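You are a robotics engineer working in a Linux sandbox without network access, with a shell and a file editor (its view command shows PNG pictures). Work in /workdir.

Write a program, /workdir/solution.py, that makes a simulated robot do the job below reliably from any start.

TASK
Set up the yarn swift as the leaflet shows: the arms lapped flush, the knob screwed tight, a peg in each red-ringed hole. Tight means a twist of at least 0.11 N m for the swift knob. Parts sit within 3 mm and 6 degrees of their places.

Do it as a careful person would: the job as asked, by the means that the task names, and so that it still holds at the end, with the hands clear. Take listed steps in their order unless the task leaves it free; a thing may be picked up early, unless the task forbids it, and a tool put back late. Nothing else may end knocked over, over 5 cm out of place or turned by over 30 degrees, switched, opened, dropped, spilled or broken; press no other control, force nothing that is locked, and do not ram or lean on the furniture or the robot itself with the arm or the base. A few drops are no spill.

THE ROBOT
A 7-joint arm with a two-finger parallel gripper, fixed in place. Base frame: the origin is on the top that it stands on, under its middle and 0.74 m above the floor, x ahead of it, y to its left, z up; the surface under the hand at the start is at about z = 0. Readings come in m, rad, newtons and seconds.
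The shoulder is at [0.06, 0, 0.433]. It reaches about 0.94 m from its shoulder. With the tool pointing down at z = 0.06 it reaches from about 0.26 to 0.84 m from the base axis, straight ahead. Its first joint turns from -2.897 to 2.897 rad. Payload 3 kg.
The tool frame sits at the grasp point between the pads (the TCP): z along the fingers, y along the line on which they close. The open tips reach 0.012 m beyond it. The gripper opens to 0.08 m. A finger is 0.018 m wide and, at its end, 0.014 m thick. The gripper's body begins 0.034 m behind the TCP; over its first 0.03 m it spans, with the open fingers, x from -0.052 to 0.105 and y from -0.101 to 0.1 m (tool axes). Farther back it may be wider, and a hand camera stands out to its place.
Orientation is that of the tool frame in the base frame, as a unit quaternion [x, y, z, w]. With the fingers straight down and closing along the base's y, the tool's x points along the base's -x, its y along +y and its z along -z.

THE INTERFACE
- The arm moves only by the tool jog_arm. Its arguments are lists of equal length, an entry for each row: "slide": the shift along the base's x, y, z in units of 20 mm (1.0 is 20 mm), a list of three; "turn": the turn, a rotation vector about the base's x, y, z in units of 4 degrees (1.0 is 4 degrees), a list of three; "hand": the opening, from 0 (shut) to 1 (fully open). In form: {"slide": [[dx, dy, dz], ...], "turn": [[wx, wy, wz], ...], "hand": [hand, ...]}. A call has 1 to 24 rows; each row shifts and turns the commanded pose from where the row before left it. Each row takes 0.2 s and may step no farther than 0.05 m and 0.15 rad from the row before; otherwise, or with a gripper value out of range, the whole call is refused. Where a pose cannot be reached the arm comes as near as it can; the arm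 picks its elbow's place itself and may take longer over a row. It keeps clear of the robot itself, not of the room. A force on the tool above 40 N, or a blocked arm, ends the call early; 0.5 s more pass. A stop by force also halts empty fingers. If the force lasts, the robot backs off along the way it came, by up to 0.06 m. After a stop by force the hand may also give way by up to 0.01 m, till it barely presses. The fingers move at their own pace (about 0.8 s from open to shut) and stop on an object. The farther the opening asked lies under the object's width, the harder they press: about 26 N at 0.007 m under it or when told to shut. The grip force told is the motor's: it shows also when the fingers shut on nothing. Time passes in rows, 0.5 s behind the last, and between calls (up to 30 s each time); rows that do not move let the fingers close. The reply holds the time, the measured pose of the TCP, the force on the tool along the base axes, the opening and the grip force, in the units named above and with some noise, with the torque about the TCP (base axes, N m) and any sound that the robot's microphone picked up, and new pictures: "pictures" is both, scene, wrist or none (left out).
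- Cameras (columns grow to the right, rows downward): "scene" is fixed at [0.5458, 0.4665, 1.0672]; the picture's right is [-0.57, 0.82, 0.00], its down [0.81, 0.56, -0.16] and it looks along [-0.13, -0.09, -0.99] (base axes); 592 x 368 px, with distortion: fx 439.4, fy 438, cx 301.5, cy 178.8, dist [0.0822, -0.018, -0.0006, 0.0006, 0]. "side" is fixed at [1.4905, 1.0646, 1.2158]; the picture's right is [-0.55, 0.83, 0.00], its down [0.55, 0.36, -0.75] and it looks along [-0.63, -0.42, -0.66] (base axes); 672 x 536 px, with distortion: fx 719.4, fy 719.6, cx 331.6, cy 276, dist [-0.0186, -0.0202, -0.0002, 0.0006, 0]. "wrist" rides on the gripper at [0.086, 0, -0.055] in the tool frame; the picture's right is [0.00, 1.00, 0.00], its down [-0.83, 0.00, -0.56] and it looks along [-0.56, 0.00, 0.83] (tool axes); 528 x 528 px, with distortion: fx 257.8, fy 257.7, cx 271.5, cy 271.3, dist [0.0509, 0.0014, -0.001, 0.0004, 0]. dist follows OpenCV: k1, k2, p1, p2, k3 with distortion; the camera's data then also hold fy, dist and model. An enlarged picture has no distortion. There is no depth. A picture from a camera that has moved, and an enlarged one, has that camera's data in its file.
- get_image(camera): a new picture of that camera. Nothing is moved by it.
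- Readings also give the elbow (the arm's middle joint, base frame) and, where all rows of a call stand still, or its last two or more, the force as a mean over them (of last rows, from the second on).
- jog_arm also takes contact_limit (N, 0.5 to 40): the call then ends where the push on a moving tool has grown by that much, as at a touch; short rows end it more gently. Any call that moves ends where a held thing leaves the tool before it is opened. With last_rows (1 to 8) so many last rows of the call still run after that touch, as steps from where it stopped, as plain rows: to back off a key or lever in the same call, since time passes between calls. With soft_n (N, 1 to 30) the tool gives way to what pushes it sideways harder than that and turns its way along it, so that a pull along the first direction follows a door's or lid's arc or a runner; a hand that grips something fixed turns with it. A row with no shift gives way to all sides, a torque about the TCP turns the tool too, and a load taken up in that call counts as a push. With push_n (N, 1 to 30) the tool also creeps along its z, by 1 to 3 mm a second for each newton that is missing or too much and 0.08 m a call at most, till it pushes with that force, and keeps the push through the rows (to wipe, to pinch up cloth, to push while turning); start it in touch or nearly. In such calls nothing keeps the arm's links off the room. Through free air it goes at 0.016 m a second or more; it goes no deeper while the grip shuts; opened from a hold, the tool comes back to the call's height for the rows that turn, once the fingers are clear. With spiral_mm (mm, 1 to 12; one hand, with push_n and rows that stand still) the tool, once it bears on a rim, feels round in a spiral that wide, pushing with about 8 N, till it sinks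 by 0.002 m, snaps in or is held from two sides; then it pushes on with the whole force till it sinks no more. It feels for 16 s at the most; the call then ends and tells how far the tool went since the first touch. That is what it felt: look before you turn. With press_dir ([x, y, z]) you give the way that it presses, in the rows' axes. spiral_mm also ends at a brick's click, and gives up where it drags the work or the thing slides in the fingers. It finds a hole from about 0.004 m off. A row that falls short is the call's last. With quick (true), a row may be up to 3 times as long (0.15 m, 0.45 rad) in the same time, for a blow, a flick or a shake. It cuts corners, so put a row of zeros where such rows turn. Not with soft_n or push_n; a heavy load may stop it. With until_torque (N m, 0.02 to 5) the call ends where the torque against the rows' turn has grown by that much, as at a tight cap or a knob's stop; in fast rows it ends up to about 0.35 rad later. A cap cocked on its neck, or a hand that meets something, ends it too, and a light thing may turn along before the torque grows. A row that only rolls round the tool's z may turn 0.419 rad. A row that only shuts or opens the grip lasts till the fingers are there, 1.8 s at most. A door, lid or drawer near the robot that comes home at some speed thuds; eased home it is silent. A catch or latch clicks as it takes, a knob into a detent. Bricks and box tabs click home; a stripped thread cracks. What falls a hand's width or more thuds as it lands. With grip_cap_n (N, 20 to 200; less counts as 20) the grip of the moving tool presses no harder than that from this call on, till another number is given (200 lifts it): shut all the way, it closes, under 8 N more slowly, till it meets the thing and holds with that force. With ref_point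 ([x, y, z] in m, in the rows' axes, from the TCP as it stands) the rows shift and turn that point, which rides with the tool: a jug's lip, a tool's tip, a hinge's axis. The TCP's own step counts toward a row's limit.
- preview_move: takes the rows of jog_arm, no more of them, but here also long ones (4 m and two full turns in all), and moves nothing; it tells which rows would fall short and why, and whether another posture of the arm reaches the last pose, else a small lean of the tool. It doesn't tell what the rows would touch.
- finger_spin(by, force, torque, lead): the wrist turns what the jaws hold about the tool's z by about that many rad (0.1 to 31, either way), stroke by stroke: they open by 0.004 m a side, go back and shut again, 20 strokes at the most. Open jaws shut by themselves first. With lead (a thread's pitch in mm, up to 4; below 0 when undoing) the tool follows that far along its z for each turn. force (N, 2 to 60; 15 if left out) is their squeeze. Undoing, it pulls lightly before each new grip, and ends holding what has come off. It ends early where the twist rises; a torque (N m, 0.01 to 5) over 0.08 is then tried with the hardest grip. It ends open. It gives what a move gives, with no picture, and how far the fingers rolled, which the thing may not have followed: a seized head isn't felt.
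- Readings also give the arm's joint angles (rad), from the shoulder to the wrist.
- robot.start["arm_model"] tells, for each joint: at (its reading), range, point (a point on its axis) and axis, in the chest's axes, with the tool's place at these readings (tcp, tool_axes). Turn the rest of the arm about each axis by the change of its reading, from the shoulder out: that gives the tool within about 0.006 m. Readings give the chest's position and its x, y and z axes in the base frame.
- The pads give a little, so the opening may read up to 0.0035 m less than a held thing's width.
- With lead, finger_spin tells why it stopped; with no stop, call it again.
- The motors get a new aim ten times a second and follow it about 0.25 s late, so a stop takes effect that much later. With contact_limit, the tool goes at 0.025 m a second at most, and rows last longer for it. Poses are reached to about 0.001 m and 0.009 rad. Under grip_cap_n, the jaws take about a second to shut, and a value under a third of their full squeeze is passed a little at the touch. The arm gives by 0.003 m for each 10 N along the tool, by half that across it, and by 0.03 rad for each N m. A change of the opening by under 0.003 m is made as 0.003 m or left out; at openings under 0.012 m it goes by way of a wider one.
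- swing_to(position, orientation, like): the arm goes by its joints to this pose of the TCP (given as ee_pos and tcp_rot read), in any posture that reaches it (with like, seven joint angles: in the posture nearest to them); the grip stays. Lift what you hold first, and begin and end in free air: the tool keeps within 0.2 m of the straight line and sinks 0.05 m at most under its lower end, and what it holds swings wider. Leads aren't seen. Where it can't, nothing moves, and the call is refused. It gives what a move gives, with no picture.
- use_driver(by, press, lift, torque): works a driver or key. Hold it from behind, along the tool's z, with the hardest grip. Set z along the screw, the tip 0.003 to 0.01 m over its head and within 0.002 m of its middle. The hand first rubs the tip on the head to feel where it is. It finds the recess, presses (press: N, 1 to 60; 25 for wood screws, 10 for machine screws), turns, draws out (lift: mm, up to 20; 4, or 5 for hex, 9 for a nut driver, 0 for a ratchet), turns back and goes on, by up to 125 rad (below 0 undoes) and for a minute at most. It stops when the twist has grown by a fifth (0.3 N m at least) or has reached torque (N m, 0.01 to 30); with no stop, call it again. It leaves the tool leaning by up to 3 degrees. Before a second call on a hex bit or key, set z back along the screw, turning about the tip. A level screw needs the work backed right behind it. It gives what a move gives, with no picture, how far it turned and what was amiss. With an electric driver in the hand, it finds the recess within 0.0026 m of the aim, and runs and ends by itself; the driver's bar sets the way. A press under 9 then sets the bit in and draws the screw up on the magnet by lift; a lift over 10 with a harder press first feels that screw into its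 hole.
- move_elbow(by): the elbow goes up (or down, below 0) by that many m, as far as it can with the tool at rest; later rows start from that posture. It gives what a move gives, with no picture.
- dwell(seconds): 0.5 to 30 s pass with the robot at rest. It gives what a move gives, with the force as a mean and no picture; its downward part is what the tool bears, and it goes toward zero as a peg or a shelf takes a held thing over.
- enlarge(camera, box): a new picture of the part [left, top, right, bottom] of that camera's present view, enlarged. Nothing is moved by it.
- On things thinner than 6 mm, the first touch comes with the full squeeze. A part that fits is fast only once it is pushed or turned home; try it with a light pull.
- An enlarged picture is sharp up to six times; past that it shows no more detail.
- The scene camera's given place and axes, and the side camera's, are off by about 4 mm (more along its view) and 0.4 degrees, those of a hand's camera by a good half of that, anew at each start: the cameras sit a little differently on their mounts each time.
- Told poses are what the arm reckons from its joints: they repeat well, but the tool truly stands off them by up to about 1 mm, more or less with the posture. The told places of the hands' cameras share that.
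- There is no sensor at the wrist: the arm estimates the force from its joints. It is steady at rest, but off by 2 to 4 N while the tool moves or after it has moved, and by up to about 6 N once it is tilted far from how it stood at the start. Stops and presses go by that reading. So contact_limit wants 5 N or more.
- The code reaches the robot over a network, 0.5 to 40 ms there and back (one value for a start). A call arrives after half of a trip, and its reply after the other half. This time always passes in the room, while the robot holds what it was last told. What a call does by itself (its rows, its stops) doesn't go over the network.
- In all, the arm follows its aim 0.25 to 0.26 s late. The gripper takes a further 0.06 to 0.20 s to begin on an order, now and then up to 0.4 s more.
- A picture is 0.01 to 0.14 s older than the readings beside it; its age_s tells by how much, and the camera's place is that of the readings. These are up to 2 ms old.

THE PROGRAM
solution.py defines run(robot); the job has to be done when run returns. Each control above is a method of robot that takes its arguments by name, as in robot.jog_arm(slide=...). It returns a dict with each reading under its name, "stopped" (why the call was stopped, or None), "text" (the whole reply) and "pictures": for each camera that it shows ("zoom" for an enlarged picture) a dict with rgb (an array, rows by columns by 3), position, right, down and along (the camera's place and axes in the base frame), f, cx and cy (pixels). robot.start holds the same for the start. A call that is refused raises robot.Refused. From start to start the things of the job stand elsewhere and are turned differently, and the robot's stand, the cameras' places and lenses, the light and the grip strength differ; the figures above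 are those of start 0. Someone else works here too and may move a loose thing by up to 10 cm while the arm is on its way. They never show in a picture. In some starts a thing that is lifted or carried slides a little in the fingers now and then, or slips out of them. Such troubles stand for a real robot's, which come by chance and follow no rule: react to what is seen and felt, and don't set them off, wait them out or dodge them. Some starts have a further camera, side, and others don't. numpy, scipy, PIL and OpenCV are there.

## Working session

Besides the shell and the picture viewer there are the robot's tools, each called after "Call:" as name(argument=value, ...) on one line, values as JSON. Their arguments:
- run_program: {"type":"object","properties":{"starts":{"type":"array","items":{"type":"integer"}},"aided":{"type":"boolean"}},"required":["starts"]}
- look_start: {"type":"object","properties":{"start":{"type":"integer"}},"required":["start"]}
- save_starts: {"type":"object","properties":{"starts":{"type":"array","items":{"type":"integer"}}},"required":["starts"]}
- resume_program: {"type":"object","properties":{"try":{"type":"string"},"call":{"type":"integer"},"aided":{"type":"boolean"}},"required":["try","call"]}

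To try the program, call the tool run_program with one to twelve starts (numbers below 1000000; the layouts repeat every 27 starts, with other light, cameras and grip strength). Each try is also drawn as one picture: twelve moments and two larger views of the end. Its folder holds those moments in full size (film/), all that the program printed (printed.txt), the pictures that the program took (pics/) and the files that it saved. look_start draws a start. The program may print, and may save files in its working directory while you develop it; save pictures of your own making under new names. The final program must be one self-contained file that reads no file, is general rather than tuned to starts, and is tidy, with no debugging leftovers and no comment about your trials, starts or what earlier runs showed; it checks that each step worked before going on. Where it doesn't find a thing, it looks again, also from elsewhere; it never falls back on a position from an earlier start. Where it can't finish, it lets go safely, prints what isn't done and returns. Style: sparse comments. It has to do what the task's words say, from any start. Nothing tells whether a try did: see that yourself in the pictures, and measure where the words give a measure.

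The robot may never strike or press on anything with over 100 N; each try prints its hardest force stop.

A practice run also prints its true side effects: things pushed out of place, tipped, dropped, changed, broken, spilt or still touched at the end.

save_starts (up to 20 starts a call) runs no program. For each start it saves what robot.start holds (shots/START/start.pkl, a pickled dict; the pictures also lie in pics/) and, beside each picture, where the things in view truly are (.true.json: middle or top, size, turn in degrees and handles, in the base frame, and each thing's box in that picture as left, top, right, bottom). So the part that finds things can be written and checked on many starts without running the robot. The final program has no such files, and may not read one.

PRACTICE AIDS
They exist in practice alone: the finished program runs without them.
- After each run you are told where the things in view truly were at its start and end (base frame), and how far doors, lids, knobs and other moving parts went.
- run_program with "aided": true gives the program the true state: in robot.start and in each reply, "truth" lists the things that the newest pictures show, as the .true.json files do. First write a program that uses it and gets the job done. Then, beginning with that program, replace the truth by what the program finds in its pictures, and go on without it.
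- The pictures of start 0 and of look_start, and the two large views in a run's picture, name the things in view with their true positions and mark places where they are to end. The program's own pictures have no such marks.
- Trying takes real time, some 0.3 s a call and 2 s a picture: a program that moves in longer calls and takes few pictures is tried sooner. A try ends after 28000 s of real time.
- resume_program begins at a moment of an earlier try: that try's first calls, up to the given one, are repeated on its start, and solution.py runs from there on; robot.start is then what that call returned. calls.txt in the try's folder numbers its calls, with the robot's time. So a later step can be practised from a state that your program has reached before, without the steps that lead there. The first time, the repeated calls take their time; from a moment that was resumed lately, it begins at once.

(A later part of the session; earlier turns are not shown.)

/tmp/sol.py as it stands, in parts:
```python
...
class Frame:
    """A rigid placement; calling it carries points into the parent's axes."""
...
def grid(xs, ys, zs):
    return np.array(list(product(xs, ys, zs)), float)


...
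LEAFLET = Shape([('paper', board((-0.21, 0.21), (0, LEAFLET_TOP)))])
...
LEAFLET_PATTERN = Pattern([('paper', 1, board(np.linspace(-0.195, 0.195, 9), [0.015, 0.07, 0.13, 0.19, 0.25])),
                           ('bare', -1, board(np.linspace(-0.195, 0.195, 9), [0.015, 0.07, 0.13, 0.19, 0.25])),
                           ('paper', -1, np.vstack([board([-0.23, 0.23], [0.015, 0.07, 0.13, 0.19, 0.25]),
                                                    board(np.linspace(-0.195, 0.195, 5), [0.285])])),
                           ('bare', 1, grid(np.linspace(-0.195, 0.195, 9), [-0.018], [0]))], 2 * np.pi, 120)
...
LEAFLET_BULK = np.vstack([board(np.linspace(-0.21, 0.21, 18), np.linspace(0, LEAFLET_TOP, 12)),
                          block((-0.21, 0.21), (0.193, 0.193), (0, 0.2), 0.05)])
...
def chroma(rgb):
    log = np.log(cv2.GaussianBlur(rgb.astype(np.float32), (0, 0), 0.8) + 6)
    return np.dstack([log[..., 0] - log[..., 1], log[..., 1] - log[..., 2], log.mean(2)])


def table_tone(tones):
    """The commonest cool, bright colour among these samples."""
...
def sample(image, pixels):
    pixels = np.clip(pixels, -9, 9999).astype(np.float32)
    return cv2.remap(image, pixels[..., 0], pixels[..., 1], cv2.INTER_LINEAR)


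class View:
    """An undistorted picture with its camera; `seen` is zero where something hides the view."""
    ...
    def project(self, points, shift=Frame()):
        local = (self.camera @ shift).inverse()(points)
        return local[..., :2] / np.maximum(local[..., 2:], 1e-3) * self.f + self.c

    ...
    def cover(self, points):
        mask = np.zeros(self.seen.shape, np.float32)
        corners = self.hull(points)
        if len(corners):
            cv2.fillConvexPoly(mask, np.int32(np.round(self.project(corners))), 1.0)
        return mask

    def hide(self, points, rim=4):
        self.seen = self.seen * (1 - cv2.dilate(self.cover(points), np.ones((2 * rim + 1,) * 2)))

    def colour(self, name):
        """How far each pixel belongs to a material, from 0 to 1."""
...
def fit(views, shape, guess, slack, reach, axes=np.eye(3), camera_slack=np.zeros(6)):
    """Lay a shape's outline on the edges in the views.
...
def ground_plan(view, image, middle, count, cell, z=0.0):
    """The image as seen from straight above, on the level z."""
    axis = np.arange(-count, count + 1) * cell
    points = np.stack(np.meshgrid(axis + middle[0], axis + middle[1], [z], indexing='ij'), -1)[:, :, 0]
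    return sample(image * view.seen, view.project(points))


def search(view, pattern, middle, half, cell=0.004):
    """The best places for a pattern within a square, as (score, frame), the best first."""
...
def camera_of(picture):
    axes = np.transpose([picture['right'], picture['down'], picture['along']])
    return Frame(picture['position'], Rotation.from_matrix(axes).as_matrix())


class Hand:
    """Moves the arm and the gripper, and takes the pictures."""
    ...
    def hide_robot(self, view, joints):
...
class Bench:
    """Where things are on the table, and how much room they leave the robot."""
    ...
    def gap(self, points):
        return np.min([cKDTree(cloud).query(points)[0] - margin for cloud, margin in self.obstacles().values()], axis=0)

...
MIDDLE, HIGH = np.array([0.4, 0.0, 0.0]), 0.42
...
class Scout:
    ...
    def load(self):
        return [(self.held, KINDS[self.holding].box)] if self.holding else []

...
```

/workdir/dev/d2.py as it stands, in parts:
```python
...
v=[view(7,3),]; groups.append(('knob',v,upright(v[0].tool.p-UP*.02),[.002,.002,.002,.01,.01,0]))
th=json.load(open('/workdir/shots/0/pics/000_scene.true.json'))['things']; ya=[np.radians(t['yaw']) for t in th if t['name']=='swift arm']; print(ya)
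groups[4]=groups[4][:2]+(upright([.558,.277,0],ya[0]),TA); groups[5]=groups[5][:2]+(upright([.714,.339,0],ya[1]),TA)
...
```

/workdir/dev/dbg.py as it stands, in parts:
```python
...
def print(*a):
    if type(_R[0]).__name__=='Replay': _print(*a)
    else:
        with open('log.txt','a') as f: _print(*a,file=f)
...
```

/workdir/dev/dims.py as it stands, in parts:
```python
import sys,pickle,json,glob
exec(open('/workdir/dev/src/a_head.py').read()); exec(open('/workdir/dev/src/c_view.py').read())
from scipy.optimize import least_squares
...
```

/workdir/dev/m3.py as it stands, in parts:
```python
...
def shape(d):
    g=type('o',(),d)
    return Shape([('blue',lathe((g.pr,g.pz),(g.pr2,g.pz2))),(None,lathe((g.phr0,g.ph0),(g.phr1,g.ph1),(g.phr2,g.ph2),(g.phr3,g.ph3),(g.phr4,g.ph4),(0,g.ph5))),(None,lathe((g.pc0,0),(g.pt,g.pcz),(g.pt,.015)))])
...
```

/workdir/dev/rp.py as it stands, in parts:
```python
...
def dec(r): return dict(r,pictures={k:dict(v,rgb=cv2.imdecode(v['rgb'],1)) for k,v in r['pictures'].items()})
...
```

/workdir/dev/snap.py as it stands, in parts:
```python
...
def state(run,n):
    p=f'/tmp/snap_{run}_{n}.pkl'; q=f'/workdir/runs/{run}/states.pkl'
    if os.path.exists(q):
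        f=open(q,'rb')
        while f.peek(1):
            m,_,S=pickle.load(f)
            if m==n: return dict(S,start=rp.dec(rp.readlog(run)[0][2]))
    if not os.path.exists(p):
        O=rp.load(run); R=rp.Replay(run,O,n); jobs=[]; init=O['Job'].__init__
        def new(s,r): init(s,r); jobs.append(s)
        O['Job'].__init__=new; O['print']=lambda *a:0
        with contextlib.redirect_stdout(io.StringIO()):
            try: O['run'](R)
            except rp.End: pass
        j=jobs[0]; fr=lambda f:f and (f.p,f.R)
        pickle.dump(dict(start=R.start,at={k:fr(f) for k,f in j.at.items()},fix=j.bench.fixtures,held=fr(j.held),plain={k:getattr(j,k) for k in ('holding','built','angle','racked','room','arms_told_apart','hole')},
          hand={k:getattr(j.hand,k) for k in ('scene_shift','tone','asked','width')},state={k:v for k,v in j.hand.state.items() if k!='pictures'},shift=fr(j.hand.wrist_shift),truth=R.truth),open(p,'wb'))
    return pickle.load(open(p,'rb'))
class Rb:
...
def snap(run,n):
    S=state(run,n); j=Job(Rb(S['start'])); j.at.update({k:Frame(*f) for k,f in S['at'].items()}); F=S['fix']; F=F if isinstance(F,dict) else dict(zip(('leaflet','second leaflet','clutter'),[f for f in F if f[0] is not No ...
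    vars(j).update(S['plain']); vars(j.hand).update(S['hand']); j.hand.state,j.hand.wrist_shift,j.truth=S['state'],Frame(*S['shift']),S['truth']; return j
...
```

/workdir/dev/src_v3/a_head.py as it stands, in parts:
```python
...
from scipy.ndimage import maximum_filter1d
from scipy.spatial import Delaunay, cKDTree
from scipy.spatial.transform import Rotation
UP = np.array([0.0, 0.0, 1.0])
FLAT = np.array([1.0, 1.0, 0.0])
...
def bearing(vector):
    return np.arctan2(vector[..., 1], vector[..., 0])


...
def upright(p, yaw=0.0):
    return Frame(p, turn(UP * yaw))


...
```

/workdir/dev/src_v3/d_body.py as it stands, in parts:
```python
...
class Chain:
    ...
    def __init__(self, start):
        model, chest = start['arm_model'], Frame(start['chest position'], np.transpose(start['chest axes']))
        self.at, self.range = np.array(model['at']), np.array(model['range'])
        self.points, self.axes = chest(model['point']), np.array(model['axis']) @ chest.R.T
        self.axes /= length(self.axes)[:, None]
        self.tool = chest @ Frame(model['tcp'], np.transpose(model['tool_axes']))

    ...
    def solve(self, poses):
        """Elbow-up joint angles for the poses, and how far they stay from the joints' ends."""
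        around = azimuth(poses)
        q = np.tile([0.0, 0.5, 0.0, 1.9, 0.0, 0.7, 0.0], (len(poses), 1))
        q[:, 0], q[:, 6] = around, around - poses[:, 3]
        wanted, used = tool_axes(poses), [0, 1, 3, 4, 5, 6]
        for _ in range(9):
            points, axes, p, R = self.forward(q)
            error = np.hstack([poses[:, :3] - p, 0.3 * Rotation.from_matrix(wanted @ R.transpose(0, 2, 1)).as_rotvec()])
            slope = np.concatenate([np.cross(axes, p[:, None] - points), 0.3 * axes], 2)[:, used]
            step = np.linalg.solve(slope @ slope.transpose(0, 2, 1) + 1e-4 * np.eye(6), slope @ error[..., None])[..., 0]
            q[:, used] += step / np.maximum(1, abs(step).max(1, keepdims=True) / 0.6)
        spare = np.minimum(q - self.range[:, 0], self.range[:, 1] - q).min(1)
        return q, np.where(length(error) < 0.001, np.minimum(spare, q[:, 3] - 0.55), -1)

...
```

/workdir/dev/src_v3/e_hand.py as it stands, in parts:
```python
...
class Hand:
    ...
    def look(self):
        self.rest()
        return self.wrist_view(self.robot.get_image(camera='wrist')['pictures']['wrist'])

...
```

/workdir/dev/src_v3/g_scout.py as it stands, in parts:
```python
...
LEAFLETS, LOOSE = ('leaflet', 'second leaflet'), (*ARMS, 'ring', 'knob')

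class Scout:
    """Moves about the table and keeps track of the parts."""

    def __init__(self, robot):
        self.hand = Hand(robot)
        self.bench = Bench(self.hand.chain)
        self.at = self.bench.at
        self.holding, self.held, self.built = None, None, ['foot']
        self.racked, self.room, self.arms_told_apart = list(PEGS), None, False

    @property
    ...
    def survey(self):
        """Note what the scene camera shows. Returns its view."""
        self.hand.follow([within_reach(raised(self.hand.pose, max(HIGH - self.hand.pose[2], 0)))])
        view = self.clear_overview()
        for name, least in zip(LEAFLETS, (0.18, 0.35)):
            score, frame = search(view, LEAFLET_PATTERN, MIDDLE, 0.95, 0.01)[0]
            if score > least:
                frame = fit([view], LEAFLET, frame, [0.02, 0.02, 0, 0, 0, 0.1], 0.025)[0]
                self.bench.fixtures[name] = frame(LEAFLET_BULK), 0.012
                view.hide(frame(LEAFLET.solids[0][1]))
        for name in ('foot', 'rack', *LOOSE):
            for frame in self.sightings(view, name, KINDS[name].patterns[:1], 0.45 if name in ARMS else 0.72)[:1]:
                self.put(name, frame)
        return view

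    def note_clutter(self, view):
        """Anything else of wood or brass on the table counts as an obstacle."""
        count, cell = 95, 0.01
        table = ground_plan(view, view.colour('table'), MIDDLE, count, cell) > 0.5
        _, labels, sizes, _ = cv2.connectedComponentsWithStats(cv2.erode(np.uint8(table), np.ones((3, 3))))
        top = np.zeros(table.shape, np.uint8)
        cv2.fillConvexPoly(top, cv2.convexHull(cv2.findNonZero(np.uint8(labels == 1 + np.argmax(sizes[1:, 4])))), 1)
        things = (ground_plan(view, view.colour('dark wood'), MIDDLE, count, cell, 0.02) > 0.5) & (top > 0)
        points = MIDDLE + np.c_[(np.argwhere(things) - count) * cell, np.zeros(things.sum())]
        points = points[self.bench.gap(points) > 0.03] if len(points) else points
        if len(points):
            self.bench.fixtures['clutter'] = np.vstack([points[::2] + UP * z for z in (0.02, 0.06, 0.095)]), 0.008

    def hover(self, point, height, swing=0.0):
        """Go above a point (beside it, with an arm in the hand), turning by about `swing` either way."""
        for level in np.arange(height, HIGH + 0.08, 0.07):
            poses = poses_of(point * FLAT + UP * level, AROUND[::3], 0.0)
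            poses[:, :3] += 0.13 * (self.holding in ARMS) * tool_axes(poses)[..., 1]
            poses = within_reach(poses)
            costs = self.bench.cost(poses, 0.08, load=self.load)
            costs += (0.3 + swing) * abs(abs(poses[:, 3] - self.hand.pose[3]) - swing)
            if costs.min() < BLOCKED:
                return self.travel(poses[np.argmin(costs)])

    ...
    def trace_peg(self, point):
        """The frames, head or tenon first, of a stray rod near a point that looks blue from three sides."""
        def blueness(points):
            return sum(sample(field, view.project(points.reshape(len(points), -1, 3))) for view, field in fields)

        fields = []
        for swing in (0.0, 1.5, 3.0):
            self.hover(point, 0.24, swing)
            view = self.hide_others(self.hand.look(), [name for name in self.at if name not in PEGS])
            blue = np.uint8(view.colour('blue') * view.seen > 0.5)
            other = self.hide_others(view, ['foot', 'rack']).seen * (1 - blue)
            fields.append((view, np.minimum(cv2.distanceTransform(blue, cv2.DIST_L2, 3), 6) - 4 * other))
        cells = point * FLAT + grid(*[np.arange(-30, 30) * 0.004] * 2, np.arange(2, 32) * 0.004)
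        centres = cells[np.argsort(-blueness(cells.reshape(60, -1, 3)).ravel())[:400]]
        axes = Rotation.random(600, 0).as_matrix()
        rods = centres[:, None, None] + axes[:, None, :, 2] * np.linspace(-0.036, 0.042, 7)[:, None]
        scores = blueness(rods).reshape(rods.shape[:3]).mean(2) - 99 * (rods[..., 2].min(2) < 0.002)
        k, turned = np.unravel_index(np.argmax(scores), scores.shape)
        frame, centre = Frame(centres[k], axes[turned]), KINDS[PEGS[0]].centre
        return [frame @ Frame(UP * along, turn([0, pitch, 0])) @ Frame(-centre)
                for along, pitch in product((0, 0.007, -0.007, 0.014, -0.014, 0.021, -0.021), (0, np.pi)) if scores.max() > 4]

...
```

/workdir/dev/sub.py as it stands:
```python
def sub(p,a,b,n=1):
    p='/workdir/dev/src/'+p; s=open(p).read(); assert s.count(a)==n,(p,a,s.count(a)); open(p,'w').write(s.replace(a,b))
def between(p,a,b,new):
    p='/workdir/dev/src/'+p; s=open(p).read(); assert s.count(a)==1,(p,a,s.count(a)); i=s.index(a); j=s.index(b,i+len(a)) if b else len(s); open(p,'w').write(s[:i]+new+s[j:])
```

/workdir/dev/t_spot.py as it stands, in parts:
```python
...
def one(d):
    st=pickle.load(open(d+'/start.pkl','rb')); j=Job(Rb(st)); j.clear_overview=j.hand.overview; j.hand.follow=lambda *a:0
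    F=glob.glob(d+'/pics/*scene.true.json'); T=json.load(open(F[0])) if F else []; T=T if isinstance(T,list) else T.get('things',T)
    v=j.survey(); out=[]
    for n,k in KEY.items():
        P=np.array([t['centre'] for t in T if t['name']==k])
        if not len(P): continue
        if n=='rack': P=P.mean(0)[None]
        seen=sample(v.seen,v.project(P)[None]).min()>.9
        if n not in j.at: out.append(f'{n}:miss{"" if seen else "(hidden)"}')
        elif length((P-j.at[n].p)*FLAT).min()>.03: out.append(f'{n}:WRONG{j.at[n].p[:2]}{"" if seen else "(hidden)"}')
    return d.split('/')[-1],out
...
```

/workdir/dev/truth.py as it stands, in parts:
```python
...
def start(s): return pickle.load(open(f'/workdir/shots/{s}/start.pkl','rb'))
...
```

```bash
cd /workdir/dev; cat > lf0.py <<'E'
# cache the composed scene views of all runs and shots
from snap import *
import glob,json
out={}
def view_of(h,pic,joints):
    v=View(pic,camera_of(pic),table_tone(chroma(pic['rgb']).reshape(-1,3))); h.hide_robot(v,joints); return v
class R: pass
for d in sorted(glob.glob('/workdir/runs/0*/log.pkl'),reverse=True):
    r=d.split('/')[3]; s=int(r.split('start')[1])
    if s in out or int(r[:3])<22: continue
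    f=open(d,'rb'); L=[]
    try:
        while len(L)<25: L.append(pickle.load(f))
    except Exception: pass
    if L[0][2].get('t',0)>1 or 'arm_model' not in L[0][2]: continue
    st=rp.dec(L[0][2]); h=Hand(Rb(st)); v=None; q=st['joint angles']; T={}
    for name,kw,x in L:
        q=x.get('joint angles',q)
        for t in x.get('truth') or []:
            if 'leaflet' in t['name']: T[tuple(t['centre'])]=t
        if name=='get_image':
            if kw['camera']!='scene': break
            o=view_of(h,rp.dec(x)['pictures']['scene'],q)
            if v is None: v=o
            else:
                fresh=o.seen>v.seen; v.rgb[fresh],v.seen[fresh]=o.rgb[fresh],1
    if v is not None: out[s]=(np.uint8(v.rgb),np.uint8(v.seen),v.camera.p,v.camera.R,v.f,v.c,v.tone,list(T.values()))
for d in glob.glob('/workdir/shots/*/start.pkl'):
    s=int(d.split('/')[3])
    if s in out: continue
    st=pickle.load(open(d,'rb')); h=Hand(Rb(st)); v=view_of(h,st['pictures']['scene'],st['joint angles'])
    T=json.load(open(d.replace('start.pkl','pics/000_scene.true.json'))); T=T if isinstance(T,list) else T.get('things',T)
    out[s]=(np.uint8(v.rgb),np.uint8(v.seen),v.camera.p,v.camera.R,v.f,v.c,v.tone,[t for t in T if 'leaflet' in t['name']])
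pickle.dump(out,open('/tmp/views.pkl','wb')); print(len(out))
E
python3 lf0.py; cat > lf.py <<'E'
from snap import *
V=pickle.load(open('/tmp/views.pkl','rb'))
def view(s):
    rgb,seen,p,R,f,c,tone,T=V[s]; v=View(dict(f=f[0],fy=f[1],cx=c[0],cy=c[1],rgb=rgb),Frame(p,R),tone); v.seen=np.float32(seen); return v
E
cat > q.py <<'E'
from lf import *
import sys
res={}
for s in sorted(V)[int(sys.argv[1])::2]:
    v=view(s); row=[]
    for k in range(2):
        score,frame=search(v,LEAFLET_PATTERN,MIDDLE,.95,.01)[0]
        frame,q,_=fit([v],LEAFLET,frame,[.02,.02,0,0,0,.1],.025); row.append((float(score),float(q),frame.p,frame.R)); v.hide(frame(LEAFLET.solids[0][1]))
    res[s]=row
pickle.dump(res,open(f'/tmp/lf{sys.argv[1]}.pkl','wb'))
E
(timeout 550 python3 q.py 0 & timeout 550 python3 q.py 1; wait); cat > q.py <<'E'
from lf import *
res={**pickle.load(open('/tmp/lf0.pkl','rb')),**pickle.load(open('/tmp/lf1.pkl','rb'))}
for L in range(27):
    print(L,' | '.join(f'{s}: '+' '.join(f'{a:.2f}/{q:.2f}@{p[0]:.2f},{p[1]:.2f}' for a,q,p,R in res[s] if a>.15) for s in sorted(res) if s%27==L))
E
python3 q.py
```

```text
Traceback (most recent call last):
  File "/workdir/dev/lf0.py", line 32, in <module>
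    T=json.load(open(d.replace('start.pkl','pics/000_scene.true.json'))); T=T if isinstance(T,list) else T.get('things',T)
                ~~~~^^^^^^^^^^^^^^^^^^^^^^^^^^^^^^^^^^^^^^^^^^^^^^^^^^^
FileNotFoundError: [Errno 2] No such file or directory: '/workdir/shots/1009/pics/000_scene.true.json'
Traceback (most recent call last):
  File "/workdir/dev/q.py", line 1, in <module>
    from lf import *
  File "/workdir/dev/lf.py", line 2, in <module>
    V=pickle.load(open('/tmp/views.pkl','rb'))
                  ~~~~^^^^^^^^^^^^^^^^^^^^^^^
FileNotFoundError: [Errno 2] No such file or directory: '/tmp/views.pkl'
Traceback (most recent call last):
  File "/workdir/dev/q.py", line 1, in <module>
    from lf import *
  File "/workdir/dev/lf.py", line 2, in <module>
    V=pickle.load(open('/tmp/views.pkl','rb'))
                  ~~~~^^^^^^^^^^^^^^^^^^^^^^^
FileNotFoundError: [Errno 2] No such file or directory: '/tmp/views.pkl'
Traceback (most recent call last):
  File "/workdir/dev/q.py", line 1, in <module>
    from lf import *
  File "/workdir/dev/lf.py", line 2, in <module>
    V=pickle.load(open('/tmp/views.pkl','rb'))
                  ~~~~^^^^^^^^^^^^^^^^^^^^^^^
FileNotFoundError: [Errno 2] No such file or directory: '/tmp/views.pkl'
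```

```bash
cd /workdir/dev; cp q.py lf2.py; sed -i "s|T=json.load(open(d.replace('start.pkl','pics/000_scene.true.json'))); T=T if isinstance(T,list) else T.get('things',T)|T=[]|" lf0.py; python3 lf0.py; cat > lf1.py <<'E'
from lf import *
import sys
res={}
for s in sorted(V)[int(sys.argv[1])::2]:
    v=view(s); row=[]
    for k in range(2):
        score,frame=search(v,LEAFLET_PATTERN,MIDDLE,.95,.01)[0]
        frame,q,_=fit([v],LEAFLET,frame,[.02,.02,0,0,0,.1],.025); row.append((float(score),float(q),frame.p,frame.R)); v.hide(frame(LEAFLET.solids[0][1]))
    res[s]=row
pickle.dump(res,open(f'/tmp/lf{sys.argv[1]}.pkl','wb'))
E
(timeout 500 python3 lf1.py 0 & timeout 500 python3 lf1.py 1; wait); python3 lf2.py
```

```text
96
0 0: 0.71/0.70@0.45,0.05 | 27: 0.30/0.94@0.47,0.05 0.20/0.40@0.24,0.55 | 108: 0.60/1.00@0.45,0.05 | 135: 0.59/0.75@0.45,0.06 0.19/0.32@0.27,0.56
1 1: 0.67/0.64@0.37,0.25 | 28: 0.39/1.00@0.36,0.25 | 109: 0.70/0.81@0.36,0.27 | 1000: 0.18/0.62@0.44,0.53 0.15/0.61@0.90,0.77
2 2: 0.88/0.83@0.43,-0.25 0.28/0.50@-0.16,0.48 | 29: 0.54/0.81@0.43,-0.26 0.27/0.63@0.71,0.13 | 110: 0.72/0.63@0.43,-0.25 0.30/0.74@0.92,-0.07 | 1001: 0.65/0.92@0.43,-0.25
3 3: 0.76/0.67@0.41,0.20 0.20/0.52@0.93,0.06 | 30: 0.66/0.63@0.40,0.20 | 111: 0.79/0.68@0.40,0.22 0.25/0.17@0.69,0.71 | 1002: 0.40/0.38@0.91,0.69 0.31/0.97@0.41,0.20
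4 4: 0.72/0.67@0.47,0.11 | 31: 0.43/0.84@0.46,0.10 | 112: 0.59/0.74@0.46,0.11 | 1003: 0.70/0.80@0.46,0.12 0.33/0.39@0.59,0.55
5 5: 0.55/0.79@0.45,0.11 | 32: 0.62/0.69@0.45,0.12 | 113: 0.54/0.69@0.46,0.12 0.21/0.35@0.34,0.55 | 1004: 0.81/0.66@0.44,0.13
6 6: 0.52/0.78@0.43,-0.27 | 33: 0.70/0.90@0.43,-0.26 0.20/0.44@0.90,-0.05 | 114: 0.54/0.98@0.43,-0.27 | 1005: 0.71/0.74@0.44,-0.26 0.19/0.00@-0.16,0.51
7 34: 0.53/1.00@0.44,0.05 | 115: 0.61/0.69@0.44,0.04
8 8: 0.88/0.63@0.07,-0.46 0.19/0.66@0.55,-0.54 | 35: 0.28/1.00@0.08,-0.44 | 116: 0.69/0.67@0.07,-0.44 0.23/0.37@0.55,-0.41 | 1007: 0.58/0.76@0.08,-0.45 0.21/0.36@0.57,-0.03
9 9: 0.84/0.67@0.42,-0.30 | 36: 0.67/0.84@0.41,-0.31 0.29/0.41@0.69,0.02 | 117: 0.75/1.00@0.42,-0.31 | 1008: 0.80/0.71@0.41,-0.30
10 10: 0.58/0.87@0.21,0.41 0.20/0.60@0.60,0.56 | 37: 0.20/0.74@0.20,0.40 0.17/0.44@-0.02,0.96 | 118: 0.77/0.57@0.20,0.41 0.27/0.19@0.00,0.95 | 1009: 0.65/0.79@0.22,0.41 0.32/0.57@0.61,0.55
11 11: 0.65/1.00@0.42,0.22 | 38: 0.59/0.87@0.41,0.22 0.21/0.50@0.87,0.66 | 119: 0.79/0.69@0.41,0.21 0.28/0.53@0.80,-0.04 | 1010: 0.46/0.88@0.41,0.22 0.16/0.44@0.85,0.75
12 12: 0.73/0.64@0.38,0.20 0.17/0.00@0.90,0.67 | 39: 0.40/0.86@0.38,0.22 | 120: 0.70/0.65@0.39,0.19 0.18/0.52@0.92,0.71 | 1011: 0.64/0.72@0.38,0.19 0.45/0.30@0.71,0.73
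13 13: 0.54/0.95@0.15,-0.46 | 121: 0.60/0.71@0.15,-0.45 0.19/0.54@0.60,-0.59 | 1012: 0.48/0.81@0.15,-0.46
14 14: 0.75/0.70@0.12,0.46 0.15/0.51@0.54,0.69 | 122: 0.54/0.83@0.13,0.45 0.17/0.61@0.55,0.60 | 1013: 0.37/1.00@0.13,0.45
15 15: 0.53/0.83@0.46,0.13 | 123: 0.60/0.74@0.46,0.14 0.27/0.20@0.34,0.53 | 1014: 0.71/0.66@0.45,0.14 0.29/0.21@0.43,0.55
16 16: 0.84/0.73@0.44,-0.24 | 124: 0.67/0.68@0.43,-0.25 0.26/0.46@0.79,0.05 | 1015: 
17 17: 0.53/0.98@0.39,-0.22 | 125: 0.47/0.77@0.39,-0.24 | 1016: 0.28/0.86@0.38,-0.23
18 18: 0.68/0.64@0.45,0.09 0.22/0.35@0.54,0.54 | 126: 0.66/0.70@0.44,0.10 0.18/0.32@0.46,0.55 | 1017: 0.59/0.97@0.45,0.10
19 19: 0.48/0.85@0.43,-0.16 | 100: 0.81/0.68@0.42,-0.16 0.33/0.35@0.74,0.09 | 127: 0.55/0.62@0.42,-0.15 | 1018: 0.62/0.78@0.42,-0.16 0.20/0.54@0.88,-0.04
20 20: 0.56/0.72@0.19,0.40 | 101: 0.76/0.93@0.18,0.41 0.16/0.12@-0.01,0.89 | 128: 0.49/0.67@0.18,0.41 0.36/0.40@0.60,0.27 | 1019: 0.60/0.31@0.17,0.46 0.17/0.50@0.60,0.69
21 21: 0.83/0.97@0.43,-0.29 | 48: 0.44/0.69@0.43,-0.29 | 102: 0.77/0.99@0.45,-0.29 | 129: 0.72/0.86@0.43,-0.29 0.18/0.52@0.38,0.40 | 1020: 0.64/0.68@0.44,-0.30 0.24/0.34@0.75,0.03
22 22: 0.40/1.00@0.45,0.08 0.23/0.53@0.40,0.55 | 103: 0.87/0.99@0.44,0.10 0.20/0.58@-0.13,-0.01 | 130: 0.59/0.84@0.44,0.08 0.20/0.48@0.03,0.54
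23 23: 0.66/0.65@0.07,0.43 0.18/0.50@0.55,0.67 | 104: 0.42/0.51@0.06,0.50 | 131: 0.57/0.83@0.06,0.43 0.29/0.47@0.55,0.55
24 24: 0.49/1.00@0.38,-0.13 0.20/0.59@0.51,-0.56 | 105: 0.55/0.90@0.39,-0.13 | 132: 0.71/0.60@0.38,-0.13 0.38/0.23@1.06,0.09
25 25: 0.52/0.76@0.39,-0.39 | 106: 0.52/0.81@0.39,-0.37 | 133: 0.68/0.75@0.39,-0.39
26 26: 0.83/0.69@0.23,0.46 | 107: 0.76/0.85@0.23,0.48 | 134: 0.66/0.65@0.23,0.46 0.28/0.23@0.59,0.31
```

```bash
cd /workdir/dev; cat > lf3.py <<'E'
from lf import *
import sys,cv2
res={**pickle.load(open('/tmp/lf0.pkl','rb')),**pickle.load(open('/tmp/lf1.pkl','rb'))}
ims=[]
for s in map(int,sys.argv[1:]):
    v=view(s); im=np.uint8(v.rgb[...,::-1]*(.6+.4*v.seen[...,None])).copy()
    for (a,q,p,R),col in zip(res[s],((0,255,0),(0,0,255))):
        f=Frame(p,R); cv2.polylines(im,[np.int32(v.project(f(LEAFLET.solids[0][1]))[[0,1,3,2]])],True,col,1)
    cv2.putText(im,f'{s} '+' '.join(f'{a:.2f}' for a,*_ in res[s]),(4,360),0,.6,(0,255,255),2); ims.append(im)
h=max(i.shape[0] for i in ims); w=max(i.shape[1] for i in ims)
rp.grid([np.pad(i,((0,h-i.shape[0]),(0,w-i.shape[1]),(0,0))) for i in ims])
E
python3 lf3.py 1015 104 1019 1000 1002 128 118 132 1011
```

```text
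(no output)
```

View /workdir/view/r.png

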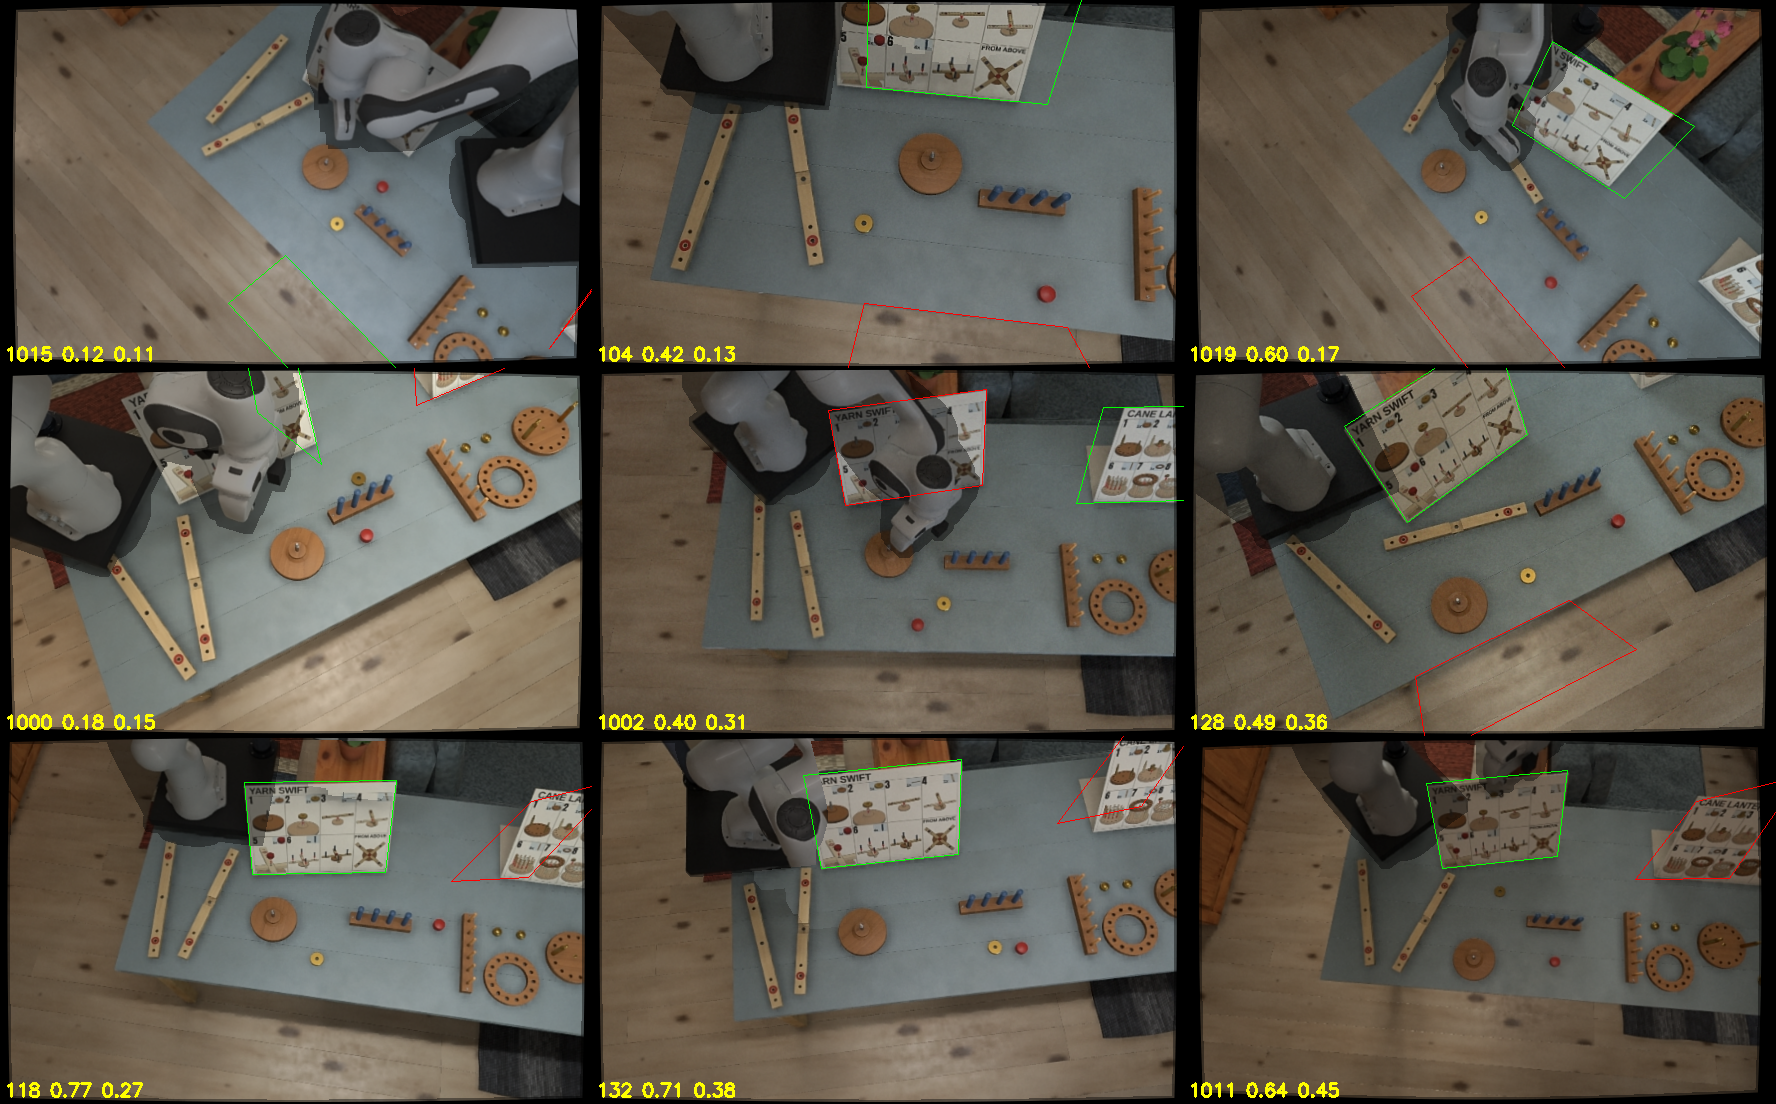

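```bash
cd /workdir/dev; cat > p.py <<'E'
from sub import *
between('g_scout.py','        for name, least in zip(LEAFLETS, (0.18, 0.35)):',"        for name in ('foot', 'rack', *LOOSE):",'''        self.note_leaflets(view)
''')
between('g_scout.py','    def note_clutter(self, view):','    def hover(','''    def note_leaflets(self, view):
        """Note the leaflets that stand on the table; a pale floor can look like one."""
        top = table_top(view)
        for name, least in zip(LEAFLETS, (0.18, 0.3)):
            places = [frame for score, frame in search(view, LEAFLET_PATTERN, MIDDLE, 0.95, 0.01)
                      if score > least and top.find_simplex(frame((0, 0.05, 0))[:2]) >= 0]
            if places:
                fits = [fit([view], LEAFLET, places[0] @ Frame((along, 0, 0)), [0.02, 0.02, 0, 0, 0, 0.1], 0.025)
                        for along in (0, -0.035, 0.035, -0.07, 0.07)]
                frame = max(fits, key=lambda result: result[1])[0]
                self.bench.fixtures[name] = frame(LEAFLET_BULK), 0.012
                view.hide(frame(LEAFLET.solids[0][1]))

    def note_clutter(self, view):
        """Anything else of wood or brass on the table counts as an obstacle."""
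        points = cells(ground_plan(view, view.colour('dark wood'), MIDDLE, 95, 0.01, 0.02) > 0.5)
        points = points[(table_top(view).find_simplex(points[:, :2]) >= 0) & (self.bench.gap(points) > 0.03)]
        if len(points):
            self.bench.fixtures['clutter'] = np.vstack([points[::2] + UP * z for z in (0.02, 0.06, 0.095)]), 0.008

''')
sub('g_scout.py','''

class Scout:''','''

def cells(plan):
    """The points marked in a ground plan of the whole table, drawn in centimetres."""
    return MIDDLE + np.c_[(np.argwhere(plan) - len(plan) // 2) * 0.01, np.zeros(np.count_nonzero(plan))]


def table_top(view):
    table = np.uint8(ground_plan(view, view.colour('table'), MIDDLE, 95, 0.01) > 0.5)
    _, labels, sizes, _ = cv2.connectedComponentsWithStats(cv2.erode(table, np.ones((3, 3))))
    points = cells(labels == 1 + np.argmax(sizes[1:, 4]))[:, :2]
    return Delaunay(points[ConvexHull(points).vertices])


class Scout:''')
sub('a_head.py','import Delaunay, cKDTree','import ConvexHull, Delaunay, cKDTree')
sub('g_scout.py','cells = point * FLAT + grid(','space = point * FLAT + grid(')
sub('g_scout.py','centres = cells[np.argsort(-blueness(cells.reshape','centres = space[np.argsort(-blueness(space.reshape')
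E
python3 p.py; cat > lf1.py <<'E'
from lf import *
import sys,snap as S
res={}
for s in sorted(V)[int(sys.argv[1])::2]:
    v=view(s); j=Scout.__new__(Scout); j.bench=Bench(None); j.note_leaflets(v); row=[]
    for n in LEAFLETS:
        if n in j.bench.fixtures:
            c=j.bench.fixtures[n][0]; a,b=c[0],c[17*12]; f=upright((a+b)/2,bearing(b-a)); row.append((1.,float(np.degrees(bearing(b-a))),f.p,f.R))
    res[s]=row
pickle.dump(res,open(f'/tmp/lf{sys.argv[1]}.pkl','wb'))
E
(timeout 560 python3 lf1.py 0 & timeout 560 python3 lf1.py 1; wait); sed -i 's/{a:.2f}\/{q:.2f}@{p\[0\]:.2f},{p\[1\]:.2f}/{p[0]:.2f},{p[1]:.2f}@{q:.0f}/' lf2.py; python3 lf2.py
```

```text
0 0: 0.45,0.05@-179 | 27: 0.47,0.05@-179 | 108: 0.45,0.05@-179 | 135: 0.45,0.06@-179
1 1: 0.37,0.25@46 | 28: 0.36,0.25@45 | 109: 0.36,0.27@46 | 1000: 0.41,0.59@119
2 2: 0.43,-0.25@137 | 29: 0.43,-0.26@138 | 110: 0.43,-0.25@138 | 1001: 0.43,-0.25@137
3 3: 0.41,0.20@56 | 30: 0.40,0.20@56 | 111: 0.40,0.22@56 | 1002: 0.94,0.73@45 0.41,0.20@55
4 4: 0.47,0.11@180 | 31: 0.46,0.10@180 | 112: 0.46,0.11@-180 | 1003: 0.46,0.12@179
5 5: 0.45,0.11@176 | 32: 0.45,0.12@177 | 113: 0.46,0.12@177 | 1004: 0.44,0.13@177
6 6: 0.43,-0.27@133 | 33: 0.43,-0.26@133 | 114: 0.43,-0.27@132 | 1005: 0.44,-0.26@132
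7 34: 0.44,0.05@178 | 115: 0.44,0.04@178
8 8: 0.07,-0.46@94 | 35: 0.08,-0.44@94 | 116: 0.07,-0.44@95 | 1007: 0.08,-0.45@94
9 9: 0.42,-0.30@138 | 36: 0.41,-0.31@138 | 117: 0.42,-0.31@138 | 1008: 0.41,-0.30@139
10 10: 0.21,0.41@100 | 37: 0.20,0.40@98 | 118: 0.20,0.41@99 | 1009: 0.22,0.41@100
11 11: 0.42,0.22@54 | 38: 0.41,0.22@54 | 119: 0.41,0.21@54 | 1010: 0.41,0.22@54
12 12: 0.38,0.20@56 | 39: 0.38,0.22@56 | 120: 0.39,0.19@56 | 1011: 0.38,0.19@56 0.71,0.73@-81
13 13: 0.15,-0.46@90 | 121: 0.15,-0.45@90 | 1012: 0.15,-0.46@90
14 14: 0.12,0.46@89 | 122: 0.13,0.45@89 | 1013: 
15 15: 0.46,0.13@-180 | 123: 0.46,0.14@179 | 1014: 0.45,0.14@180
16 16: 0.44,-0.24@140 | 124: 0.43,-0.25@140 | 1015: 
17 17: 0.39,-0.22@129 | 125: 0.39,-0.24@129 | 1016: 0.38,-0.23@129
18 18: 0.45,0.09@171 | 126: 0.44,0.10@172 | 1017: 0.45,0.10@171
19 19: 0.43,-0.16@119 | 100: 0.42,-0.16@119 | 127: 0.42,-0.15@119 | 1018: 0.42,-0.16@119
20 20: 0.19,0.40@104 | 101: 0.18,0.41@103 | 128: 0.18,0.41@103 | 1019: 0.19,0.40@103
21 21: 0.43,-0.29@129 | 48: 0.43,-0.29@129 | 102: 0.45,-0.29@128 | 129: 0.43,-0.29@129 | 1020: 0.44,-0.30@128
22 22: 0.45,0.08@180 | 103: 0.44,0.10@-180 | 130: 0.44,0.08@180
23 23: 0.07,0.43@90 | 104: 0.06,0.43@90 | 131: 0.06,0.43@90
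24 24: 0.38,-0.13@-0 | 105: 0.39,-0.13@-0 | 132: 0.38,-0.13@-1 1.01,0.04@-135
25 25: 0.39,-0.39@131 | 106: 0.39,-0.37@131 | 133: 0.39,-0.39@130
26 26: 0.23,0.46@104 | 107: 0.23,0.48@105 | 134: 0.23,0.46@105
```

```bash
cd /workdir/dev; cat > q.py <<'E'
from lf import *
import cv2
res={**pickle.load(open('/tmp/lf0.pkl','rb')),**pickle.load(open('/tmp/lf1.pkl','rb'))}
M={}
for s in V:
    ref=[res[t][0] for t in res if t%27==s%27 and t<200 and res[t]][0]; f=Frame(ref[2],ref[3]); top=table_top(view(s))
    M[s]=max([d for d in np.arange(-.05,.3,.01) if top.find_simplex(f((0,d,0))[:2])>=0] or [-1])
w=sorted(M,key=M.get)[:12]; print([(s,round(M[s],2)) for s in w])
ims=[]
for s in w[:6]:
    v=view(s); im=np.uint8(v.rgb[...,::-1]*(.6+.4*v.seen[...,None])).copy(); P=table_top(v).points
    cv2.polylines(im,[np.int32(v.project(np.c_[P,P[:,0]*0]))],True,(0,255,0),1); cv2.putText(im,f'{s}',(4,360),0,.6,(0,255,255),2); ims.append(im)
rp.grid(ims)
E
python3 q.py
```

```text
[(1013, np.float64(0.02)), (28, np.float64(0.06)), (9, np.float64(0.08)), (130, np.float64(0.09)), (1008, np.float64(0.09)), (11, np.float64(0.11)), (20, np.float64(0.11)), (106, np.float64(0.12)), (22, np.float64(0.12)), (115, np.float64(0.13)), (1016, np.float64(0.13)), (17, np.float64(0.14))]
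```

View /workdir/view/r.png

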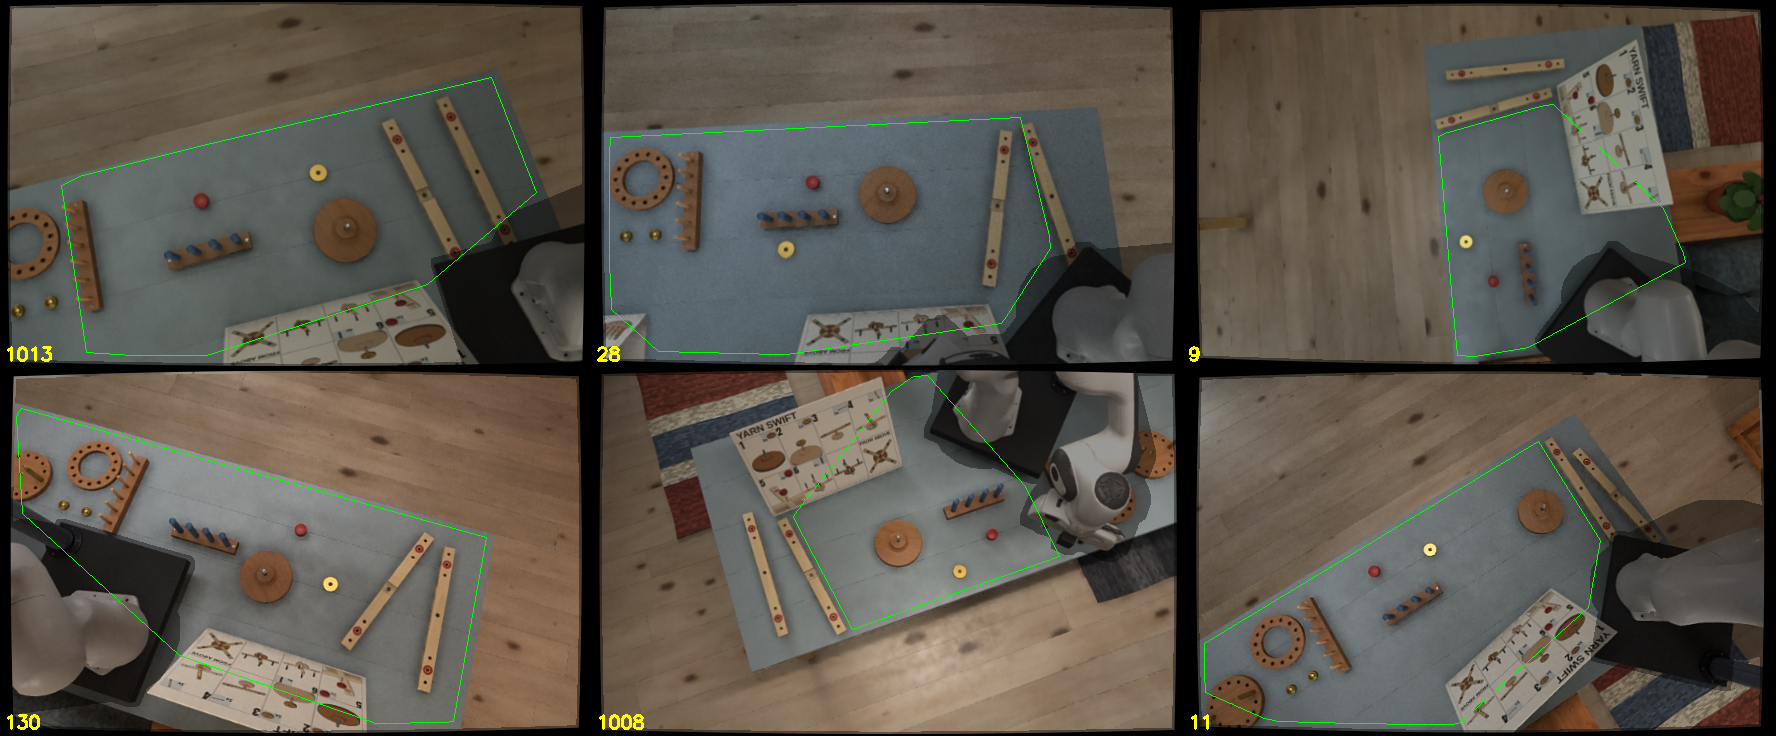

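```bash
cd /workdir/dev; cat > q.py <<'E'
from lf import *
import cv2,sys
res={**pickle.load(open('/tmp/lf0.pkl','rb')),**pickle.load(open('/tmp/lf1.pkl','rb'))}
runs=pickle.load(open('/tmp/layouts.pkl','rb')); racks={L:snap(r,n).at for L,(r,n,_) in runs.items()}
def top2(view,k):
    table = np.uint8(ground_plan(view, view.colour('table'), MIDDLE, 95, 0.01) > 0.5)
    table=cv2.erode(table, np.ones((3, 3)))
    if k: table=cv2.morphologyEx(table,cv2.MORPH_CLOSE,np.ones((k,k)))
    _, labels, sizes, _ = cv2.connectedComponentsWithStats(table)
    points = cells(labels == 1 + np.argmax(sizes[1:, 4]))[:, :2]
    return Delaunay(points[ConvexHull(points).vertices])
out=[];T=[];P=[]
for s in sorted(V):
    v=view(s); at=racks[s%27]; rack=at['rack']; ax=rack.R[:,0]*np.sign(rack.R[:,0]@(rack.p-at['foot'].p))
    ref=[res[t][0] for t in res if t%27==s%27 and t<200 and res[t]][0]; lf=Frame(ref[2],ref[3]); lat=np.cross(UP,ax); lat*=np.sign(lat@(rack.p-lf.p))
    canes=np.array([rack.p+.26*ax+d*lat for d in np.linspace(-.035,.155,6)]); vis=sample(v.seen,v.project(canes+UP*.02)[None])[0]>.99
    pts=cells(ground_plan(v,v.colour('dark wood'),MIDDLE,95,.01,.02)>.5); row=[]
    for k in (0,9):
        p=pts[top2(v,k).find_simplex(pts[:,:2])>=0]; d=cKDTree(p).query(canes)[0][vis]
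        off=((p-rack.p)@lat>.27)|((p-rack.p)@ax<-.95)
        row+=[round(d.max(),3) if len(d) else 0,int(off.sum())]
    if row[0]>.022 or row[2]>.022 or row[1] or row[3]: print(s,row,vis.sum())
    g=chroma(v.rgb)[...,2]; ink=np.float32(cv2.morphologyEx(g,cv2.MORPH_BLACKHAT,np.ones((5,5)))>.1)
    def pr(f):
        m=cv2.erode(v.cover(f(LEAFLET.solids[0][1]))*v.seen,np.ones((9,9))); return round(float((ink*m).sum()/max(m.sum(),1)),3)
    T.append((pr(lf),s))
    for d in np.arange(-.7,.3,.1): P.append((pr(upright(rack.p+d*ax+.27*lat,bearing(lat)-np.pi/2)),s))
print(sorted(T)[:10],sorted(P)[-10:])
E
python3 q.py
```

```text
14 [np.float64(0.083), 0, np.float64(0.083), 0] 6
25 [np.float64(0.053), 0, np.float64(0.006), 0] 5
27 [np.float64(0.033), 0, np.float64(0.004), 0] 6
102 [np.float64(0.031), 0, np.float64(0.009), 0] 5
106 [np.float64(0.045), 0, np.float64(0.045), 0] 5
127 [np.float64(0.063), 0, np.float64(0.063), 0] 6
[(0.0, 1015), (0.111, 1009), (0.114, 1016), (0.117, 131), (0.118, 37), (0.119, 115), (0.12, 24), (0.122, 112), (0.125, 5), (0.125, 1013)] [(0.043, 1005), (0.044, 128), (0.046, 1014), (0.051, 126), (0.053, 128), (0.054, 32), (0.056, 4), (0.06, 18), (0.066, 33), (0.08, 4)]
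```

```bash
cd /workdir/dev; cat > q2.py <<'E'
exec(open('q.py').read().split('out=[];T')[0])
ims=[]
for s in (14,106,127):
    v=view(s); im=np.uint8(v.rgb[...,::-1]*(.6+.4*v.seen[...,None])).copy(); P=top2(v,9).points
    im[v.colour('dark wood')>.5,0]=255
    cv2.polylines(im,[np.int32(v.project(np.c_[P,P[:,0]*0]))],True,(0,255,0),1); cv2.putText(im,f'{s}',(4,360),0,.6,(0,255,255),2); ims.append(im)
rp.grid(ims)
E
python3 q2.py
```

```text
(no output)
```

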